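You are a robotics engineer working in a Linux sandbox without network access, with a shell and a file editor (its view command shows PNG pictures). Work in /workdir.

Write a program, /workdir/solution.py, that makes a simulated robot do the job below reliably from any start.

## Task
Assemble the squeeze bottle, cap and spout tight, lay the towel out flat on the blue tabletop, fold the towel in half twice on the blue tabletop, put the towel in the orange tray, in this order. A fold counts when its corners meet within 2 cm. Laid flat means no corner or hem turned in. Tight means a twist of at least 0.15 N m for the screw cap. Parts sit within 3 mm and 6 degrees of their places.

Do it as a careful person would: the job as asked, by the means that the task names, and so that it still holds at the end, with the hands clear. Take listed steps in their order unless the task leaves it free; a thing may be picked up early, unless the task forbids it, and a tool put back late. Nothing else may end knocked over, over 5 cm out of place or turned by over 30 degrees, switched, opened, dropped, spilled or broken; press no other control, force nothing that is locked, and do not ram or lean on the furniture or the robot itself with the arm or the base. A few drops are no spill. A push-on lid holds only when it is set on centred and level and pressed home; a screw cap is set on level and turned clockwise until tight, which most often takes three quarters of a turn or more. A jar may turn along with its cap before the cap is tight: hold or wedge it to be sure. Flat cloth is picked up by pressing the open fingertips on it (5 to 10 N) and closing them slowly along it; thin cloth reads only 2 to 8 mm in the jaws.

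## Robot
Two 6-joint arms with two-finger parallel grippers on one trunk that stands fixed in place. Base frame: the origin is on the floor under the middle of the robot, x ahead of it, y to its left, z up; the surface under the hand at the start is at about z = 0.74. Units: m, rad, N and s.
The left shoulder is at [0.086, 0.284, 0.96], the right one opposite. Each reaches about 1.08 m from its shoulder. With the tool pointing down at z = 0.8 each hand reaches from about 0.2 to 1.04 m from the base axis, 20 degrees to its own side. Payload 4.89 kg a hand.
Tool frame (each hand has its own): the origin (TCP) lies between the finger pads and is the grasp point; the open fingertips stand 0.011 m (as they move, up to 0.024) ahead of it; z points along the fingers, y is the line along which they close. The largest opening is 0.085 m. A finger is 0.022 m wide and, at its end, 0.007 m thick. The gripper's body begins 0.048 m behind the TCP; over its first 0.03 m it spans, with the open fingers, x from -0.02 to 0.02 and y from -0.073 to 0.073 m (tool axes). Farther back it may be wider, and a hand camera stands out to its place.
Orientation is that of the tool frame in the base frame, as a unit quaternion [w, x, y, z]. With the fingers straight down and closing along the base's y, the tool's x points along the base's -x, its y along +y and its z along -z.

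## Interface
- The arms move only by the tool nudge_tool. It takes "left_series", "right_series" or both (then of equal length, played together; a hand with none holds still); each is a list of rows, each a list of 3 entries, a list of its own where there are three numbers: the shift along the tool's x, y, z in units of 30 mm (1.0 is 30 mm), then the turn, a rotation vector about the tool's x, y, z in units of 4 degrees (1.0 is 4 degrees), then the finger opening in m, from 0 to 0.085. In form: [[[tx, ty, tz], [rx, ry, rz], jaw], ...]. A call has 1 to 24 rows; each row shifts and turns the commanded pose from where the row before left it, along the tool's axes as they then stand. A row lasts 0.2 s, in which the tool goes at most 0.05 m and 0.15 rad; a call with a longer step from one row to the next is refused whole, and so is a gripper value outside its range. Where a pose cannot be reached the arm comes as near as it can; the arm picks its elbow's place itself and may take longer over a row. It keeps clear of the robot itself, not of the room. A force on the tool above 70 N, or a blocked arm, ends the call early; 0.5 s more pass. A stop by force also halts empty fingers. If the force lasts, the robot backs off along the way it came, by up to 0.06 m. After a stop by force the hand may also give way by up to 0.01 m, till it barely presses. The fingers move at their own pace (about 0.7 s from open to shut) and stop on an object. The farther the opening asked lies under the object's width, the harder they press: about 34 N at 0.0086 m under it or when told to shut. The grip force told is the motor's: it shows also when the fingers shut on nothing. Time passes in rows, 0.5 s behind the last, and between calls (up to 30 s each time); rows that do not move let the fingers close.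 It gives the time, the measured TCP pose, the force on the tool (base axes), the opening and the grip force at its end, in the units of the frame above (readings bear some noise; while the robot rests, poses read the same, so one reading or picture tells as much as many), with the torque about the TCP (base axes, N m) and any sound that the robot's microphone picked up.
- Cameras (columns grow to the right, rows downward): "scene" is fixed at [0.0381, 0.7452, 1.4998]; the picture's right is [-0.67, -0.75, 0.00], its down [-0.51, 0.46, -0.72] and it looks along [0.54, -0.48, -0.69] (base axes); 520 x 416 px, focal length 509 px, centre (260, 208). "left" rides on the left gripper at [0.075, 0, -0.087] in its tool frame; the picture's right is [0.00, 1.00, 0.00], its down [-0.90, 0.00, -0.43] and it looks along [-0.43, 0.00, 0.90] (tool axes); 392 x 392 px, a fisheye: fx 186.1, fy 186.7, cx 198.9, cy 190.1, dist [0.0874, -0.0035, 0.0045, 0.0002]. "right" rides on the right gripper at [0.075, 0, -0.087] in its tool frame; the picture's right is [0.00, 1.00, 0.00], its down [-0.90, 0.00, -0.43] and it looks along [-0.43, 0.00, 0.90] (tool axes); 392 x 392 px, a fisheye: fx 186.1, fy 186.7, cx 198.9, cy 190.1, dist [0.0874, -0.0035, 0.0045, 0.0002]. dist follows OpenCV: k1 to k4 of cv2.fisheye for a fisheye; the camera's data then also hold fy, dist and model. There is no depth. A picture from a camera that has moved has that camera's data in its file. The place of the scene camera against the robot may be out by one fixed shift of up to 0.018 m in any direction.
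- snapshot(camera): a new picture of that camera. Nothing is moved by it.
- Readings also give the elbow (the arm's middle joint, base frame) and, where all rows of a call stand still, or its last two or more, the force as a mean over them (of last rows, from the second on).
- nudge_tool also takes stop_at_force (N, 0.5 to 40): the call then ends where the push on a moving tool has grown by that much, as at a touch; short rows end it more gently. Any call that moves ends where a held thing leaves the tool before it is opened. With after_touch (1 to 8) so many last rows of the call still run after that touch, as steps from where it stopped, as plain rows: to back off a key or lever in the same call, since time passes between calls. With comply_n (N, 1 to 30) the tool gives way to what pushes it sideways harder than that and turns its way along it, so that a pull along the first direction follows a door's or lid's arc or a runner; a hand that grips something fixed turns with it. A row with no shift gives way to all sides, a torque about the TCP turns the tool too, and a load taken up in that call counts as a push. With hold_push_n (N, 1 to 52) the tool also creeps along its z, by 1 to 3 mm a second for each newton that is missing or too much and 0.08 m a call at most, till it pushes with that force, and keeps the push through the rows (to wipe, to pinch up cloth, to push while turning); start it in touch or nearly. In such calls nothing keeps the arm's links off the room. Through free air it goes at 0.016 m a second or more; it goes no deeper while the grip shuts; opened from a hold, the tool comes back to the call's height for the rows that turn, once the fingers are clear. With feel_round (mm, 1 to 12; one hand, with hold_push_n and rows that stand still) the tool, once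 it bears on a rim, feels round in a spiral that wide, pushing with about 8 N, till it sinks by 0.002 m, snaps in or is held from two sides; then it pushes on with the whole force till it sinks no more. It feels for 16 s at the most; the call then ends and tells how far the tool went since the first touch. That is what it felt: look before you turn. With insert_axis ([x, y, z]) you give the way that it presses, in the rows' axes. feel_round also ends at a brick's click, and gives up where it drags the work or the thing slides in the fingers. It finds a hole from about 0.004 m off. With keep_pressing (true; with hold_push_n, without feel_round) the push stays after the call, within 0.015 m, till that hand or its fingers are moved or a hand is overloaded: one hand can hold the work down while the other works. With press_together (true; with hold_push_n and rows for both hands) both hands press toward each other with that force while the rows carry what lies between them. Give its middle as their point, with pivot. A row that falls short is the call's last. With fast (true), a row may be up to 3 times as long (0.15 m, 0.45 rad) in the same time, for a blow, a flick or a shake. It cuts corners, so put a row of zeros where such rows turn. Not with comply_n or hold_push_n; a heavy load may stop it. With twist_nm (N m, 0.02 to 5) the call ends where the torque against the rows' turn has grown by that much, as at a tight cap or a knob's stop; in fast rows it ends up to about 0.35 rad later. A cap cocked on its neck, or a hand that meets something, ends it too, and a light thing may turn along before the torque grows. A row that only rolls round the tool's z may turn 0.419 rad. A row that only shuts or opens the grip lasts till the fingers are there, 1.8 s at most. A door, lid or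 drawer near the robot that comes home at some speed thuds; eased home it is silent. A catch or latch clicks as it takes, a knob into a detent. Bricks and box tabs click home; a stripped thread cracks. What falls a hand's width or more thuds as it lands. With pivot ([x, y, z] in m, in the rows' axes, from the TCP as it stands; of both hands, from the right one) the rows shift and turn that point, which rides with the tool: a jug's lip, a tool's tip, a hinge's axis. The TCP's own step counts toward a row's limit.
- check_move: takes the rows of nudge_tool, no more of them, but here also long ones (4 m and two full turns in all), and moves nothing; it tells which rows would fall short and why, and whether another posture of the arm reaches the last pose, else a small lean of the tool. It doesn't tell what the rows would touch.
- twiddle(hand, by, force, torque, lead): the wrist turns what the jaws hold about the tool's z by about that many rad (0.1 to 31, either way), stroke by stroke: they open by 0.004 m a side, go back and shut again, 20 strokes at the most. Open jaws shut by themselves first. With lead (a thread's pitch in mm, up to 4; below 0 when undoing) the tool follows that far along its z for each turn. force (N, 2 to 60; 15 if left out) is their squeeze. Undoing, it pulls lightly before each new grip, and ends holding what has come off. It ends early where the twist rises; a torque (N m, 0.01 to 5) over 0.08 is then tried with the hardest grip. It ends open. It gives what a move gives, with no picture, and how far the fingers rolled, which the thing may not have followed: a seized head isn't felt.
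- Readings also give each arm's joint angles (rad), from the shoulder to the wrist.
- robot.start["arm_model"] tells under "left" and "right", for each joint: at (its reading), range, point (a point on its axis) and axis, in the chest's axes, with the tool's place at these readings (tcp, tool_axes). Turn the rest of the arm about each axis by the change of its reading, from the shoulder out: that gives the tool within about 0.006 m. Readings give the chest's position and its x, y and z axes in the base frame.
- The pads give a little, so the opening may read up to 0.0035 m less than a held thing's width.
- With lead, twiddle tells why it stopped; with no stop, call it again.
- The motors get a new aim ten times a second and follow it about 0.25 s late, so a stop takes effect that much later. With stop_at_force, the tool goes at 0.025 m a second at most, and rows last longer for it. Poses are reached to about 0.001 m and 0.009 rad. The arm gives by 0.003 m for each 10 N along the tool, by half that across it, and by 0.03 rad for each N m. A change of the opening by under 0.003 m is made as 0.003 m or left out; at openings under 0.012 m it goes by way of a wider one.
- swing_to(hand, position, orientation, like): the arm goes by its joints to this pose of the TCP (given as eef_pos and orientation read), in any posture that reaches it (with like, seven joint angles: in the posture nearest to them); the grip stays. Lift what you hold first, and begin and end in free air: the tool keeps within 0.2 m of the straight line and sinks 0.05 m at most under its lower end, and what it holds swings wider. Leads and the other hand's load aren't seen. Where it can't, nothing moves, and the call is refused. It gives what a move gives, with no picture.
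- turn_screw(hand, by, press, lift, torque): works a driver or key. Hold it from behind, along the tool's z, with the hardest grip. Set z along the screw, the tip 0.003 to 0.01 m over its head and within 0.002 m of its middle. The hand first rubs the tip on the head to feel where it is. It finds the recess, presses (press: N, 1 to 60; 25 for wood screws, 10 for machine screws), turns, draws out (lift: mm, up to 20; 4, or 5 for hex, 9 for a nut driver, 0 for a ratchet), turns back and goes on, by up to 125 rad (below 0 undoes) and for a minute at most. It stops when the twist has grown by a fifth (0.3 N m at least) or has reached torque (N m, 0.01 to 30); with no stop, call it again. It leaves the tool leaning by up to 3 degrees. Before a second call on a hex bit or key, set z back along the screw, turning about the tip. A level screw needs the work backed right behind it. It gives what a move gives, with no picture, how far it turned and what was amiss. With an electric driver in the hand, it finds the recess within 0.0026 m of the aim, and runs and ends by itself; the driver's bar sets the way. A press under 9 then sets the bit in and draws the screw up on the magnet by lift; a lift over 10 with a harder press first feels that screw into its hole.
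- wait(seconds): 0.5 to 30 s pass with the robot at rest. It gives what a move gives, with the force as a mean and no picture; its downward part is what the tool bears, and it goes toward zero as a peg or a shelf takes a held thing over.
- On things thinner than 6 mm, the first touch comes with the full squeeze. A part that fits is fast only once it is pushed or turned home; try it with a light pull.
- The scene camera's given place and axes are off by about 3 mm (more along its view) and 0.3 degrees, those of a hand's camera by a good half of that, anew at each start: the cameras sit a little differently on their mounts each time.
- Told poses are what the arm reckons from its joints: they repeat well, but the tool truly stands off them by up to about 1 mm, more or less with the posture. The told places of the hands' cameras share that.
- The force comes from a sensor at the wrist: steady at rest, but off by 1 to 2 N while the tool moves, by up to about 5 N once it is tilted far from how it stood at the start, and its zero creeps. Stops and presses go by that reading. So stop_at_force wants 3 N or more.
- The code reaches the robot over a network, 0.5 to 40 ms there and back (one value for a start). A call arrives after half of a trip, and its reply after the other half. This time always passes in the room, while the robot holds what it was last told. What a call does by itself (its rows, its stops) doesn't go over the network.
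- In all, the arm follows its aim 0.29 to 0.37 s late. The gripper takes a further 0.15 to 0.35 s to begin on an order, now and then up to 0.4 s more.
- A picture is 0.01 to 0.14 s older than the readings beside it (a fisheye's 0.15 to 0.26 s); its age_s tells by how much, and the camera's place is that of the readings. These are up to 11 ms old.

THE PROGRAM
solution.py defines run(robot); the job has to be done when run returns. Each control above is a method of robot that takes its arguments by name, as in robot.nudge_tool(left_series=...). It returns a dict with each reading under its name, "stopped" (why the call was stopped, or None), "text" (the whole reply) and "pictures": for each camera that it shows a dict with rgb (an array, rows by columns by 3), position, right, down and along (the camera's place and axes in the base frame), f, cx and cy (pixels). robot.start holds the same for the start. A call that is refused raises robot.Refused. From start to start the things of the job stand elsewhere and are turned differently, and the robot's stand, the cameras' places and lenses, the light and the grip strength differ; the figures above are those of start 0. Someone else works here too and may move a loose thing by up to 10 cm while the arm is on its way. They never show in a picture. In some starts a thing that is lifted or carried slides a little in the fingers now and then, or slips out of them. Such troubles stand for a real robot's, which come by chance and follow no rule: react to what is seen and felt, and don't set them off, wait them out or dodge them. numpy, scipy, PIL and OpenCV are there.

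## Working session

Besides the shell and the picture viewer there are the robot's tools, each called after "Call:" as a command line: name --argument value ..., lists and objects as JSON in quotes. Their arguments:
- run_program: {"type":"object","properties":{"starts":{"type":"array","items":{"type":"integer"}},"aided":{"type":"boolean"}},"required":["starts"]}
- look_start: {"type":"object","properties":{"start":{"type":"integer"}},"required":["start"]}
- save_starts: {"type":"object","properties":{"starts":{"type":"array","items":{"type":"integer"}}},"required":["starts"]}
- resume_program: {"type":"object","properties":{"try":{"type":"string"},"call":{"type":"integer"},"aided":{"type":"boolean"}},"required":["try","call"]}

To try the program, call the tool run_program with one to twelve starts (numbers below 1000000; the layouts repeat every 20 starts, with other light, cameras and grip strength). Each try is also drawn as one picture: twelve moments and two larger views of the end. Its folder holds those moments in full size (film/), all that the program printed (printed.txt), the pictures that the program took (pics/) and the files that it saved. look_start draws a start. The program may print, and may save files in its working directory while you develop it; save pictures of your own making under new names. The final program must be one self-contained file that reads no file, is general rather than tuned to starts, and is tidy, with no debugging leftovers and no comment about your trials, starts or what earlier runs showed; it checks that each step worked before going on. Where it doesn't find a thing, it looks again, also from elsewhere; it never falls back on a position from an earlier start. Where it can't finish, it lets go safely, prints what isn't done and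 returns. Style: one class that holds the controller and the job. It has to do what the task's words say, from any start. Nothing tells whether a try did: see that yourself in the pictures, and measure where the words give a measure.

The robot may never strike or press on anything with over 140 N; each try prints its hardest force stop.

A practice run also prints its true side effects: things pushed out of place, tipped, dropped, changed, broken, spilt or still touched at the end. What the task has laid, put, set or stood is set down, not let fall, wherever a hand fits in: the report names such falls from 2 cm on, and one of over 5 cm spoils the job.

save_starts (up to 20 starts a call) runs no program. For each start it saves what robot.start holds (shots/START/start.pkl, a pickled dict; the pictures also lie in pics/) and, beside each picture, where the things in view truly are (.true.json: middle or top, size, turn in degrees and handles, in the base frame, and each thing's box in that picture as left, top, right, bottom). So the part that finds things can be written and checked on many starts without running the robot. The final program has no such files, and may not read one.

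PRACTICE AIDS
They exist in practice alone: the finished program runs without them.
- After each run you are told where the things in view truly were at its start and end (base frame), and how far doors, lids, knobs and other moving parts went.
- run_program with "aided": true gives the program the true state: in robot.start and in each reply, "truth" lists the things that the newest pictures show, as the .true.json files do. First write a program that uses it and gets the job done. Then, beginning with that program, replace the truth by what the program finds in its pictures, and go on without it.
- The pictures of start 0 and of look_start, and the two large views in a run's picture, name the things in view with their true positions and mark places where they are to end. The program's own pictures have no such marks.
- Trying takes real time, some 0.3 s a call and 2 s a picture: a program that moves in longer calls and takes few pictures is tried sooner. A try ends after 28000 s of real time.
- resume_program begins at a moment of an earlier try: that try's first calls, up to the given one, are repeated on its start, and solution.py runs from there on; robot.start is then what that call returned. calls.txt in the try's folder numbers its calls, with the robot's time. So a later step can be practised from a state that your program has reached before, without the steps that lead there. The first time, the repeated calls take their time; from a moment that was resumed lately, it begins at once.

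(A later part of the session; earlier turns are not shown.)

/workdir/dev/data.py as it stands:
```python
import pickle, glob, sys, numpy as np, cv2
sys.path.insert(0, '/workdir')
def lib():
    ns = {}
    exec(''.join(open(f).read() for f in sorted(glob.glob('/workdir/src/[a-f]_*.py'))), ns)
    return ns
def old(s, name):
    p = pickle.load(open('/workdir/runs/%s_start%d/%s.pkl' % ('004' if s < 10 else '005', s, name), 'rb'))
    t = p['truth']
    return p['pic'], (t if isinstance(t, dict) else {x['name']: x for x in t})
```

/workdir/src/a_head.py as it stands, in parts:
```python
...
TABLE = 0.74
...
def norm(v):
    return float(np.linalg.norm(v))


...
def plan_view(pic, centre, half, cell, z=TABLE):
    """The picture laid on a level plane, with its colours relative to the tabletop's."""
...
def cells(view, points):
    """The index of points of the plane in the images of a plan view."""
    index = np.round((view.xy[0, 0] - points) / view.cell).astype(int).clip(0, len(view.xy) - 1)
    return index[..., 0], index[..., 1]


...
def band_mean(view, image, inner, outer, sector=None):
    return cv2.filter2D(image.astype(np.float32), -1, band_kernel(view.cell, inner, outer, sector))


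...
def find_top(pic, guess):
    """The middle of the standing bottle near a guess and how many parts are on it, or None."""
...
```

```bash
cd /workdir; for s in 6 9 12 17; do echo == $s; grep -v survey runs/046_start$s/log.txt | cut -c1-200 | head -48; done; ls runs/046_start0 | grep -v '^p[0-9]'
```

```text
== 6
 locate 14 bottle 0 err [-0.6, -1.7]
      28 squeeze bottle [0.521, 0.32, 0.804] tilt 0
 locate 28 bottle 0 err [-0.8, -1.7]
 mount [-0.5722, 1.6609, -0.6485]
 locate 38 tube  err [0.3, -0.0]
      49 dip tube [0.55, 0.321, 0.958] tilt 1 inhand [1.3, 0.6, 79.7]
 locate 49 bottle 0 err [-0.7, -0.5]
      61 dip tube [0.521, 0.32, 0.81] tilt 0
 locate 61 bottle 1 err [0.5, -0.8]
 locate 63 cap  err [-0.7, -0.4]
   74 heard: thud
DROP cap 75
   75 mishap dropped on purpose
      83 screw cap [0.549, 0.217, 0.752] tilt 180
 locate 93 bottle 1 err [0.6, -0.5]
 locate 95 cap  err [-4.4, -0.9]
      105 screw cap [0.538, 0.32, 0.957] tilt 180 inhand [-2.2, 0.2, 20.4]
 locate 105 bottle 1 err [0.3, -0.7]
 locate 111 bottle 1 err [0.2, -0.3]
      124 screw cap [0.522, 0.322, 0.882] tilt 180
 locate 132 bottle 2 err [-1.5, 1.4]
 locate 136 bottle 1 err [296.4, 133.7]
   136 mishap the bottle is not as it was
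 locate 160 bottle 1 err [207.9, -117.5]
   164 mishap the bottle is not in the fingers
 locate 186 bottle 1 err [207.5, -118.9]
   190 mishap the bottle is not in the fingers
 locate 206 bottle 2 err [-1.8, 1.4]
 locate 208 bottle 2 err [-1.5, 1.4]
      214 squeeze bottle [0.519, 0.323, 0.804] tilt 0
      214 dip tube [0.519, 0.323, 0.81] tilt 0
      214 screw cap [0.52, 0.324, 0.883] tilt 180
 locate 218 bottle 3 err [316.6, -288.3]
   218 mishap the bottle is not as it was
EXC RuntimeError: a pose is out of reach ['guarded:1573', 'f:1625', 'do_bottle:1067', 'clear_hands:967', 'free_bottle:956', 'move:573']
== 9
 locate 12 bottle 0 err [-0.7, 0.2]
DROP bottle 22
   22 mishap dropped on purpose
      30 squeeze bottle [0.616, 0.562, 0.768] tilt 90
 locate 42 bottle 1 err [36.6, -171.1]
      56 dip tube [0.473, 0.441, 0.806] tilt 0
      56 spout [0.523, 0.422, 0.806] tilt 0
      56 dip tube holder [0.496, 0.435, 0.765] tilt 0
 locate 56 bottle 1 err [-144.5, -121.1]
 locate 58 cap  err [0.1, -0.3]
      69 screw cap [0.487, 0.441, 0.958] tilt 1 inhand [-0.2, -0.2, 20.6]
 locate 69 bottle 1 err [-144.7, -121.2]
   72 mishap the holding hand met something
      83 dip tube [0.474, 0.446, 0.806] tilt 0
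      83 screw cap [0.613, 0.284, 0.752] tilt 0
      83 spout [0.526, 0.43, 0.806] tilt 0
      83 dip tube holder [0.498, 0.441, 0.765] tilt 0
 locate 93 bottle 1 err [-143.2, -115.8]
 locate 95 cap  err [-0.6, 0.4]
      104 screw cap [0.488, 0.446, 0.959] tilt 0 inhand [0.0, -0.2, 19.5]
 locate 104 bottle 1 err [-143.0, -116.1]
   107 mishap the holding hand met something
      118 dip tube [0.475, 0.45, 0.806] tilt 0
      118 screw cap [0.612, 0.284, 0.752] tilt 0
      118 spout [0.528, 0.438, 0.806] tilt 0
      118 dip tube holder [0.499, 0.446, 0.765] tilt 0
 locate 128 bottle 1 err [-142.3, -112.2]
 locate 130 cap  err [-0.1, -0.1]
      141 screw cap [0.489, 0.45, 0.958] tilt 0 inhand [-0.2, 0.2, 20.1]
 locate 141 bottle 1 err [-141.8, -111.9]
   144 mishap the holding hand met something
      155 dip tube [0.477, 0.456, 0.806] tilt 0
      155 screw cap [0.611, 0.283, 0.752] tilt 0
      155 spout [0.531, 0.45, 0.806] tilt 0
      155 dip tube holder [0.502, 0.455, 0.765] tilt 0
 locate 167 bottle 1 err [-139.8, -105.9]
 locate 169 cap  err [-0.2, 0.9]
      178 screw cap [0.492, 0.456, 0.957] tilt 0 inhand [0.4, -0.2, 21.3]
 locate 178 bottle 1 err [-139.8, -105.9]
   182 mishap the bottle is not in the holding hand
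      193 dip tube [0.475, 0.478, 0.806] tilt 0
      193 screw cap [0.611, 0.284, 0.752] tilt 0
      193 spout [0.53, 0.479, 0.806] tilt 0
      193 dip tube holder [0.499, 0.481, 0.765] tilt 0
 locate 203 bottle 1 err [-141.6, -84.0]
      217 dip tube [0.415, 0.442, 0.806] tilt 0
      217 spout [0.467, 0.457, 0.806] tilt 0
      217 dip tube holder [0.437, 0.45, 0.765] tilt 0
== 12
 locate 12 bottle 0 err [-1.8, -1.0]
      24 squeeze bottle [0.618, 0.39, 0.804] tilt 0
 locate 24 bottle 0 err [-1.8, -0.6]
 mount [-1.5284, 0.3617, -1.8475]
 locate 34 tube  err [0.4, -0.4]
   46 heard: thud, thud
DROP tube 47
   47 mishap dropped on purpose
      55 dip tube [0.781, 0.329, 0.747] tilt 86
 locate 65 bottle 0 err [0.8, -0.0]
 locate 73 tube  err [68.5, -71.5]
   77 mishap the tube is not in the fingers
 locate 93 bottle 0 err [0.2, 0.3]
 locate 99 tube  err [68.5, -71.6]
   103 mishap the tube is not in the fingers
 locate 119 bottle 0 err [0.2, 0.2]
 locate 125 tube  err [68.6, -71.3]
   131 mishap the tube is not in the fingers
 locate 147 bottle 0 err [0.4, 0.2]
 locate 155 tube  err [68.9, -70.9]
   159 mishap the tube is not in the fingers
 locate 175 bottle 0 err [0.6, 0.2]
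 locate 181 tube  err [68.6, -71.1]
   187 mishap the tube is not in the fingers
 locate 203 bottle 0 err [0.3, 0.1]
 locate 209 tube  err [68.2, -71.1]
   217 mishap the tube is not in the fingers
 locate 235 bottle 0 err [0.4, 0.1]
 locate 241 tube  err [68.1, -71.5]
   247 mishap the tube is not in the fingers
 locate 263 bottle 0 err [0.4, 0.3]
 locate 269 tube  err [68.7, -71.9]
   273 mishap the tube is not in the fingers
 locate 289 bottle 0 err [0.2, 0.5]
 locate 295 tube  err [68.6, -71.4]
   299 mishap the tube is not in the fingers
 locate 315 bottle 0 err [0.4, 0.2]
 locate 323 tube  err [68.7, -71.6]
   329 mishap the tube is not in the fingers
EXC <run_path>.Stop: cap ['guarded:1573', 'f:1625', 'do_bottle:1052', 'find:1475', 'find:806', 'pinpoint:786', 'look_at:770', 'picture:1458', 'picture:519', 'call:1597']
== 17
 locate 14 bottle 0 err [-2.3, -0.8]
      28 squeeze bottle [0.453, 0.391, 0.804] tilt 0
 locate 28 bottle 0 err [-1.9, -1.1]
 mount [-1.4256, 2.1889, -0.7885]
 locate 38 tube  err [-0.3, 0.4]
      47 dip tube [0.483, 0.391, 0.959] tilt 0 inhand [-1.1, 0.2, 78.8]
 locate 47 bottle 0 err [-0.4, 1.1]
      59 dip tube [0.453, 0.391, 0.81] tilt 0
 locate 59 bottle 1 err [-0.0, 0.9]
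 locate 63 cap  err [-0.5, 0.7]
   70 mishap the cap is not in the fingers
      76 screw cap [0.584, 0.375, 0.752] tilt 0
 locate 88 bottle 1 err [0.1, 0.9]
 locate 90 cap  err [-0.7, 1.4]
   99 heard: thud
DROP cap 100
   100 mishap dropped on purpose
      108 screw cap [0.392, 0.196, 0.752] tilt 0
 locate 120 bottle 1 err [-0.0, 1.1]
 locate 124 cap  err [0.0, 1.1]
      133 screw cap [0.468, 0.391, 0.958] tilt 0 inhand [-0.2, -0.2, 20.1]
 locate 133 bottle 1 err [-0.2, 0.8]
 locate 139 bottle 1 err [0.2, 1.2]
  cap top 0.8798
      154 squeeze bottle [0.452, 0.389, 0.804] tilt 1
      154 screw cap [0.452, 0.39, 0.867] tilt 1
 locate 154 bottle 2 err [0.0, 2.8]
 locate 156 spout  err [0.0, 1.3]
   164 heard: thud
DROP spout 165
   165 mishap dropped on purpose
      176 dip tube [0.452, 0.389, 0.81] tilt 0
      176 spout [0.786, 0.232, 0.745] tilt 90
 locate 188 bottle 2 err [-1.2, 0.5]
 lying 194 spout [0.7792, 0.2397] 16 base 0.0 score 0.6093 ([0.786, 0.232, 0.745], 90)
      211 spout [0.597, 0.279, 0.745] tilt 90
 lying 211 spout [0.5949, 0.2718] 149 base 0.0 score 0.6163 ([0.597, 0.279, 0.745], 90)
      222 spout [0.463, 0.397, 0.957] tilt 88 inhand [2.4, 7.3, 20.5]
 locate 222 bottle 2 err [-1.1, 0.6]
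 locate 228 bottle 2 err [-1.3, 1.3]
  side -135
  feel 235 0.8807 0.8745 ['the left tool went since the first touch: [-0.0002, -0.0001, -0.0033]']
   237 mishap the spout has not snapped in
      249 dip tube [0.45, 0.389, 0.81] tilt 0
      249 spout [0.597, 0.28, 0.745] tilt 90
EXC <run_path>.Stop: cap ['guarded:1573', 'f:1625', 'do_bottle:1052', 'find:1475', 'find:806', 'pinpoint:786', 'look_at:769', 'travel:613', 'move:568', 'play:552', 'call:1597']
calls.txt
film
film.png
log.txt
pics
printed.txt
solution.py
things010.png
things062.png
things128.png
things154.png
things178.png
things202.png
things235.png
things263.png
things289.png
trace.txt
```

```bash
cd /workdir; cat dev/tw.py
```

```text
class Tw(Dev):
    def setup(self):
        T = {t["name"]: t for t in self.robot.start["truth"]}
        self.truth.update(T)
        if "blue tabletop" not in T or "tray" not in T:
            self.call("snapshot", camera="scene")
            T = self.truth
        tx, ty, _ = T["blue tabletop"]["top"]
        self.edge = tx - 0.36
        self.places["tray"] = SimpleNamespace(middle=np.array([tx - .11, ty - .365]), axis=np.array([1., 0]), length=.3, width=.225, height=.035)
        if "dip tube holder" in T:
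            t = T["dip tube holder"]; y = np.radians(t["yaw"])
            self.places["holder"] = SimpleNamespace(middle=np.array(t["centre"][:2]), axis=np.array([np.cos(y), np.sin(y)]), length=.084, width=.052, height=.05)

    def note(self, *a):
        log("  ", self.calls, *a)

    def see_towel(self, *a, **k):
        t = super().see_towel(*a, **k)
        if t:
            tr = self.truth.get("towel")
            c = t.corners
            text = ""
            if tr:
                own = np.array(tr["own_corners"])
                gaps = [round(norm(own[i] - own[k]) * 1000) for i in range(4) for k in range(i) if norm(own[i] - own[k]) < .1]
                text = "%s %s %s" % (tr.get("lies_open"), tr.get("top_z"), gaps)
                log("see", self.calls, "t", round(self.now["time"]), text, ((own - own.mean(0)) * 1000).round().astype(int).tolist() if len(gaps) == 6 else own[:, 2])
            self.draw(t.view, "m%03d" % self.calls, c.values(), None, text, (195, 110))
        return t

    def shot(self, tag=""):
        pic = self.call("snapshot", camera="scene")["pictures"]["scene"]
        cv2.imwrite("s%03d%s.png" % (self.calls, tag), pic["rgb"][..., ::-1])


def guarded(j, f):
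    try:
        f()
    except Exception:
        log('EXC', traceback.format_exc().split(chr(10))[-2], [f.name + ':%d' % f.lineno for f in traceback.extract_tb(sys.exc_info()[2])]); j.call("snapshot", camera="scene")


def peek(j, hand, spot, toward, tag, dist=0.07):
    R = leaned(down(heading(toward)), toward, np.radians(35))
    p = at(spot, TABLE + 0.06) - at(toward, 0) * dist
    j.move({hand: (at(p, TABLE + 0.15), R, OPEN)}, {hand: (p,)}, rest=1)
    pic = j.picture(hand)
    cv2.imwrite("k%03d%s.png" % (j.calls, tag), pic["rgb"][..., ::-1])
    log(" peek", tag, j.calls, j.now["time"], j.truth["towel"]["own_corners"], j.truth["towel"]["top_z"])
```

```bash
cd /workdir; awk '$1>=218 && $1<=223' runs/046_start0/trace.txt | cut -c1-330; echo; awk '$1>=211 && $1<=240' runs/046_start17/trace.txt | cut -c1-330; ls runs/046_start0/p21* runs/046_start17/p2[0-4]*; cat runs/046_start0/printed.txt | tail -5
```

```text
219 nudge_tool t=407.2 {} | l [0.632, 0.3853, 0.9701] F[1.3, -0.2, -0.6] T[0.05, 0.17, 0.0] w0.0355 []
220 nudge_tool t=409.1 {} | l [0.6314, 0.3847, 0.8058] F[0.8, 0.5, -0.4] T[-0.08, 0.13, 0.0] w0.0355 []
221 nudge_tool t=410.4 {'stop_at_force': 4} | l [0.6317, 0.3846, 0.7966] F[1.4, 0.2, 1.4] T[0.04, 0.27, 0.01] w0.0355 ["stopped in row 4 (left hand): the force on the tool changed by as much as was asked; the commanded pose now lies on the row's line, as far along as the tool got"]
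222 nudge_tool t=411.9 {} | l [0.6317, 0.3847, 0.7967] F[1.4, 0.6, -0.3] T[-0.08, 0.2, 0.0] w0.0515 []
223 nudge_tool t=413.0 {} | l [0.6315, 0.3846, 0.8467] F[1.4, 0.6, -0.9] T[-0.07, 0.21, -0.01] w0.0515 []

212 nudge_tool t=424.6 {} | l [0.5941, 0.272, 0.8055] F[-0.3, 0.0, 0.8] T[0.0, -0.03, -0.01] w0.0248 []
213 wait t=425.6 {'seconds': 0.5} | l [0.5941, 0.272, 0.8056] F[-0.1, 0.0, 0.6] T[0.0, 0.0, 0.0] w0.0248 | r [0.4007, -0.5212, 1.0396] F[0.2, -0.5, -0.8] T[0.06, 0.04, 0.01] w0.0847 []
214 nudge_tool t=426.7 {} | l [0.5953, 0.272, 0.8056] F[-0.1, -0.4, 0.4] T[0.06, -0.01, -0.02] w0.0248 []
215 nudge_tool t=429.2 {'stop_at_force': 4} | l [0.5948, 0.272, 0.7647] F[-0.2, -0.2, 0.6] T[0.03, -0.02, -0.01] w0.0248 []
216 nudge_tool t=430.1 {} | l [0.5954, 0.2712, 0.7659] F[-0.2, 0.1, -0.1] T[-0.02, -0.02, -0.02] w0.0248 []
217 wait t=431.1 {'seconds': 0.5} | l [0.5954, 0.2714, 0.7657] F[0.1, 0.3, 0.1] T[-0.04, 0.03, -0.02] w0.0248 | r [0.4007, -0.5212, 1.0396] F[-0.2, -0.5, -0.4] T[0.06, -0.02, 0.01] w0.0847 []
218 nudge_tool t=432.2 {} | l [0.5945, 0.2713, 0.7657] F[-0.1, 0.0, 0.2] T[0.0, 0.0, -0.02] w0.0248 []
219 nudge_tool t=434.1 {} | l [0.5944, 0.2713, 0.7658] F[-0.5, 0.0, 0.3] T[0.01, -0.04, -0.01] w0.0129 []
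220 nudge_tool t=435.6 {} | l [0.5945, 0.2714, 0.7793] F[-0.2, -0.1, -0.4] T[0.02, -0.03, -0.02] w0.0129 []
221 nudge_tool t=438.7 {} | l [0.4652, 0.3896, 0.9775] F[0.3, -0.4, -0.6] T[0.06, 0.04, -0.03] w0.0129 []
223 nudge_tool t=444.3 {} | r [0.4209, 0.3204, 0.8785] F[0.8, 2.8, 0.2] T[-0.28, 0.06, -0.05] w0.0847 []
224 nudge_tool t=445.6 {} | r [0.4174, 0.3202, 0.8035] F[1.3, 3.1, 0.2] T[-0.3, 0.09, -0.02] w0.0847 []
225 nudge_tool t=449.3 {'stop_at_force': 4} | r [0.4479, 0.3834, 0.8055] F[0.9, 2.4, 0.4] T[-0.28, 0.07, -0.03] w0.0847 []
226 nudge_tool t=452.3 {} | r [0.4479, 0.3834, 0.8055] F[1.1, 2.5, 0.5] T[-0.31, 0.08, -0.02] w0.0556 []
227 nudge_tool t=453.8 {} | l [0.4662, 0.3897, 0.9775] F[-0.4, -0.5, -0.3] T[0.08, -0.04, -0.01] w0.0129 []
230 nudge_tool t=458.6 {} | l [0.4629, 0.4042, 0.972] F[-0.7, -3.7, 1.8] T[0.23, -0.09, -0.39] w0.0129 []
231 nudge_tool t=460.1 {} | l [0.4629, 0.4036, 0.9101] F[-0.9, -3.8, 2.1] T[0.26, -0.11, -0.37] w0.0129 []
232 wait t=461.2 {'seconds': 0.5} | l [0.4629, 0.4036, 0.9102] F[-1.1, -3.6, 2.3] T[0.28, -0.12, -0.33] w0.0129 | r [0.4479, 0.3834, 0.8055] F[1.1, 2.7, 0.4] T[-0.29, 0.08, -0.02] w0.0556 []
233 nudge_tool t=462.3 {} | l [0.4633, 0.4035, 0.9112] F[-1.3, -3.6, 1.7] T[0.23, -0.07, -0.32] w0.0129 []
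234 nudge_tool t=464.2 {'stop_at_force': 4} | l [0.4635, 0.4035, 0.9027] F[-0.9, -3.7, 2.0] T[0.26, -0.09, -0.36] w0.0129 ["stopped in row 7 (left hand): the force on the tool changed by as much as was asked; the commanded pose now lies on the row's line, as far along as the tool got"]
235 nudge_tool t=482.4 {'hold_push_n': 22, 'feel_round': 4, 'insert_axis': [-1.0, -1.2116883882008518e-16, 1.1102230246251565e-16]} | l [0.4637, 0.4034, 0.8964] F[0.7, -3.8, 13.2] T[0.11, 0.01, -0.33] w0.0129 ['the left tool went since the first touch: [-0.0002, -0.0001, -0.0033]']
236 nudge_tool t=483.7 {} | l [0.4639, 0.4033, 0.8998] F[-0.4, -4.1, 0.8] T[0.17, -0.04, -0.35] w0.0129 []
237 nudge_tool t=485.6 {'stop_at_force': 4} | l [0.4638, 0.4036, 0.9119] F[-1.0, -3.3, 1.4] T[0.19, -0.04, -0.33] w0.0129 []
238 nudge_tool t=491.1 {} | l [0.5945, 0.2721, 0.8227] F[-0.4, -0.1, 0.2] T[0.02, -0.05, -0.01] w0.0129 []
239 nudge_tool t=492.2 {} | l [0.5954, 0.2717, 0.7855] F[-0.3, 0.1, 0.7] T[0.0, -0.03, -0.01] w0.0129 []
240 nudge_tool t=494.3 {'stop_at_force': 3} | l [0.5955, 0.2721, 0.7651] F[-0.2, -0.1, 1.0] T[0.03, 0.03, 0.0] w0.0129 []
runs/046_start0/p210.pkl
runs/046_start0/p212.pkl
runs/046_start0/p214.pkl
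runs/046_start0/p216.pkl
runs/046_start0/p218.pkl
runs/046_start17/p211.pkl
runs/046_start17/p222.pkl
runs/046_start17/p228.pkl
runs/046_start17/p249.pkl
                                                                                                                                         ~~~~~~^^^^^^^^^^^^^^^^^^^^^^^^^^^^
  File "solution.py", line 1597, in call
    if self.now["time"] - self.robot.start["time"] > self.cap: raise Stop("cap")
                                                               ^^^^^^^^^^^^^^^^^
<run_path>.Stop: cap
```

```bash
cd /workdir; cat dev/ttop.py; cat > dev/tshoulder.py <<'EOF'
import glob, pickle, sys, re
exec(open("src/a_head.py").read())
rows = []; ims = []
for f in sorted(glob.glob("runs/046_start*/p*.pkl")) + sorted(glob.glob("runs/019_start*/p*.pkl")):
    d = pickle.load(open(f, "rb"))
    if d["hand"] != "left" or d["pos"][2] > 1.07 or abs(d["axes"][0, 0] + 1) > .01: continue
    pic = d["pic"]; pic.setdefault("open", False)
    guess = d["pos"][:2] - [0.015, 0]
    r = find_top(pic, guess)
    if r is None: continue
    place, parts = r
    t = d["truth"].get("squeeze bottle")
    good = t is not None and norm(place - np.array(t["centre"][:2])) < .008 and t["tilt"] < 10
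    view = plan_view(pic, place, 0.06, 0.001, TABLE + 0.095)
    m = cells(view, place)
    inner = [band_mean(view, view.seen & ~view.blue, 0.02, 0.025, k)[m] for k in range(8)]
    white = [band_mean(view, view.white, 0.022, 0.026, k)[m] for k in range(8)]
    outer = [band_mean(view, view.white, 0.031, 0.035, k)[m] for k in range(8)]
    rows.append((good, parts, f, np.round(inner, 1), np.round(white, 1), np.round(outer, 1)))
    ims.append((good, view.rgb))
pickle.dump((rows, ims), open("tmp/sh.pkl", "wb"))
for g in (True, False):
    R = [r for r in rows if r[0] == g]
    print(g, len(R))
    for r in R[::max(1, len(R) // 14)]: print(r[1], r[2][5:], *[" ".join("%d" % min(9, round(x * 10)) for x in a) + " |" for a in r[3:]])
G = [i[1] for i in ims if i[0]]; B = [i[1] for i in ims if not i[0]]
G = G[::max(1, len(G) // 16)][:16]; B = B[::max(1, len(B) // 16)][:16]
A = G + B; A += [np.zeros_like(A[0])] * (-len(A) % 8)
cv2.imwrite("tmp/o.png", np.vstack([np.hstack(A[i:i + 8]) for i in range(0, len(A), 8)])[..., ::-1])
EOF
python dev/tshoulder.py
```

```text
import sys,time,collections; sys.path.insert(0,'/workdir/dev')
from data import *
L=lib(); globals().update(L)
C=collections.Counter()
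for d in sys.argv[1:]:
    for f in sorted(glob.glob(d+'/p*.pkl')):
        p=pickle.load(open(f,'rb')); T=p['truth']
        if p['hand']!='left' or 'squeeze bottle' not in T: continue
        b=np.array(T['squeeze bottle']['centre'][:2])
        if norm(p['pos'][:2]-b)>.09 or p['pos'][2]>1.05: continue
        n=sum(norm(np.array(T[k]['centre'][:2])-b)<.012 and abs(T[k]['centre'][2]-z)<.008 for k,z in (('dip tube',.809),('screw cap',.867),('spout',.896)) if k in T)
        r=find_top(p['pic'],b+[.005,-.005])
        C[n,r and r[1]]+=1
        if r is None or r[1]!=n or norm(r[0]-b)>.004: print(f,n,r and (r[1],((r[0]-b)*1000).round(1)),p['pos'].round(3))
print(C)
True 161
0 046_start0/p012.pkl 9 9 9 9 9 9 9 9 | 9 9 9 9 9 9 9 9 | 9 2 0 0 0 0 0 1 |
0 046_start12/p024.pkl 9 9 9 9 9 9 9 9 | 9 9 9 9 9 9 9 9 | 9 2 0 0 0 0 0 1 |
0 046_start12/p315.pkl 9 9 9 9 9 9 9 9 | 9 9 9 9 9 9 9 9 | 9 2 0 0 0 0 0 2 |
1 046_start17/p139.pkl 9 9 9 9 9 9 9 9 | 9 9 9 9 9 9 9 9 | 8 0 0 0 0 0 0 4 |
0 046_start3/p147.pkl 9 9 9 9 9 9 9 9 | 9 9 9 9 9 9 9 9 | 9 1 0 0 0 0 0 1 |
0 046_start6/p028.pkl 9 9 9 9 9 9 9 9 | 9 9 9 9 9 9 9 9 | 9 2 0 0 0 0 0 1 |
0 019_start1/p014.pkl 9 9 9 9 9 9 9 9 | 9 9 9 9 9 9 9 9 | 9 2 0 0 0 0 0 1 |
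1 019_start10/p059.pkl 9 9 9 9 9 9 9 9 | 9 9 9 9 9 9 9 9 | 9 2 0 0 0 0 0 2 |
3 019_start11/p101.pkl 9 9 9 9 9 9 9 9 | 9 9 9 3 0 5 9 9 | 9 3 0 0 0 0 0 3 |
0 019_start2/p024.pkl 9 9 9 9 9 9 9 9 | 9 9 9 9 9 9 9 9 | 9 2 0 0 0 0 0 2 |
1 019_start23/p071.pkl 9 9 9 9 9 9 9 9 | 9 9 9 9 9 9 9 9 | 6 0 0 0 0 0 0 3 |
3 019_start4/p099.pkl 9 9 9 9 9 9 9 9 | 9 9 9 3 0 5 9 9 | 9 3 0 0 0 0 0 3 |
0 019_start5/p024.pkl 9 9 9 9 9 9 9 9 | 9 9 9 9 9 9 9 9 | 9 2 0 0 0 0 0 1 |
3 019_start6/p105.pkl 9 9 9 9 9 9 9 9 | 9 9 9 3 0 4 9 9 | 9 3 0 0 0 0 0 2 |
0 019_start9/p022.pkl 9 9 9 9 9 9 9 9 | 9 9 9 9 9 9 9 9 | 9 3 0 0 0 0 0 1 |
False 100
1 046_start0/p036.pkl 9 9 9 9 9 2 2 6 | 9 9 9 9 8 0 0 3 | 7 8 5 7 0 0 0 0 |
1 046_start0/p180.pkl 0 1 9 9 9 9 0 0 | 0 0 9 9 9 8 0 0 | 0 0 6 9 5 0 0 0 |
1 046_start0/p239.pkl 2 0 4 9 9 9 9 9 | 1 0 2 6 9 9 9 9 | 0 0 0 0 7 7 9 8 |
1 046_start12/p073.pkl 0 3 9 9 9 6 0 0 | 0 2 9 9 9 5 0 0 | 0 0 8 9 5 0 0 0 |
1 046_start12/p179.pkl 0 3 9 9 9 6 0 0 | 0 2 9 9 9 6 0 0 | 0 0 9 9 3 0 0 0 |
1 046_start12/p269.pkl 0 3 9 9 9 6 0 0 | 0 2 9 9 9 6 0 0 | 0 0 8 9 5 0 0 0 |
1 046_start3/p094.pkl 4 9 9 9 9 2 2 1 | 2 9 9 9 9 0 0 0 | 0 7 6 3 1 0 0 0 |
1 046_start3/p180.pkl 4 9 9 9 9 3 2 1 | 2 9 9 9 9 1 0 0 | 0 7 6 4 2 0 0 0 |
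1 046_start3/p294.pkl 3 9 9 9 9 1 1 0 | 2 9 9 9 9 0 0 0 | 0 6 7 3 0 0 0 0 |
1 046_start6/p136.pkl 9 9 4 9 9 9 9 9 | 9 8 0 9 9 9 9 9 | 4 3 0 4 3 8 9 9 |
3 046_start6/p218.pkl 9 9 9 9 9 9 9 9 | 6 9 9 0 0 0 9 9 | 0 5 9 2 0 7 9 6 |
1 046_start9/p128.pkl 9 9 9 9 9 7 2 9 | 9 9 8 9 8 5 0 9 | 0 1 0 6 6 1 0 0 |
1 046_start9/p230.pkl 9 9 4 4 9 9 9 9 | 9 9 2 3 7 8 9 9 | 3 0 0 0 4 8 0 1 |
1 019_start12/p036.pkl 9 9 9 9 9 2 0 3 | 9 9 9 7 9 1 0 2 | 8 9 7 4 0 0 0 0 |
1 019_start7/p037.pkl 9 9 9 8 9 2 0 3 | 9 9 9 5 8 0 0 2 | 9 9 8 2 0 0 0 0 |
```

```bash
cd /workdir; cat > dev/tshoulder.py <<'EOF'
import glob, pickle, sys, re
from multiprocessing import Pool
exec(open("src/a_head.py").read())
def one(f):
    d = pickle.load(open(f, "rb"))
    if d["hand"] != "left" or d["pos"][2] > 1.07 or abs(d["axes"][0, 0] + 1) > .01: return
    pic = d["pic"]; pic.setdefault("open", False)
    guess = d["pos"][:2] - [0.015, 0]
    r = find_top(pic, guess)
    if r is None: return
    place, parts = r
    t = d["truth"].get("squeeze bottle")
    good = t is not None and norm(place - np.array(t["centre"][:2])) < .008 and t["tilt"] < 10
    view = plan_view(pic, place, 0.04, 0.001, TABLE + 0.095)
    radius = np.linalg.norm(view.xy - place, axis=-1)
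    shoulder, beside = (np.abs(radius - r) < 0.002 for r in (0.024, 0.033))
    a, b = (view.white | view.yellow | view.cap)[shoulder].mean(), view.white[beside].mean()
    return good, round(a - b, 2), round(a, 2), round(b, 2), parts, f[5:]
F = sum((sorted(glob.glob("runs/%s_start*/p*.pkl" % r)) for r in ("046", "019", "018", "045")), [])
with Pool(6) as p: R = [r for r in p.map(one, F) if r]
for g in (True, False):
    S = sorted((r for r in R if r[0] == g), reverse=not g)
    print(g, len(S)); [print(*r) for r in S[:8]]
EOF
OMP_NUM_THREADS=1 python dev/tshoulder.py; nproc
```

```text
True 210
True 0.71 1.0 0.29 0 045_start12/p051.pkl
True 0.79 1.0 0.21 1 018_start19/p071.pkl
True 0.8 0.99 0.19 3 018_start0/p104.pkl
True 0.8 0.99 0.19 3 018_start8/p104.pkl
True 0.8 0.99 0.19 3 019_start4/p099.pkl
True 0.8 0.99 0.19 3 019_start43/p107.pkl
True 0.8 0.99 0.2 3 018_start17/p104.pkl
True 0.8 1.0 0.19 3 019_start11/p101.pkl
False 108
False 0.58 0.76 0.18 1 046_start9/p104.pkl
False 0.57 0.75 0.18 1 046_start9/p141.pkl
False 0.57 0.75 0.18 1 046_start9/p128.pkl
False 0.57 0.75 0.18 1 046_start9/p093.pkl
False 0.57 0.73 0.16 1 046_start9/p165.pkl
False 0.56 0.76 0.2 1 046_start9/p268.pkl
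False 0.56 0.73 0.17 1 046_start9/p167.pkl
False 0.56 0.72 0.17 1 046_start9/p178.pkl
2
```

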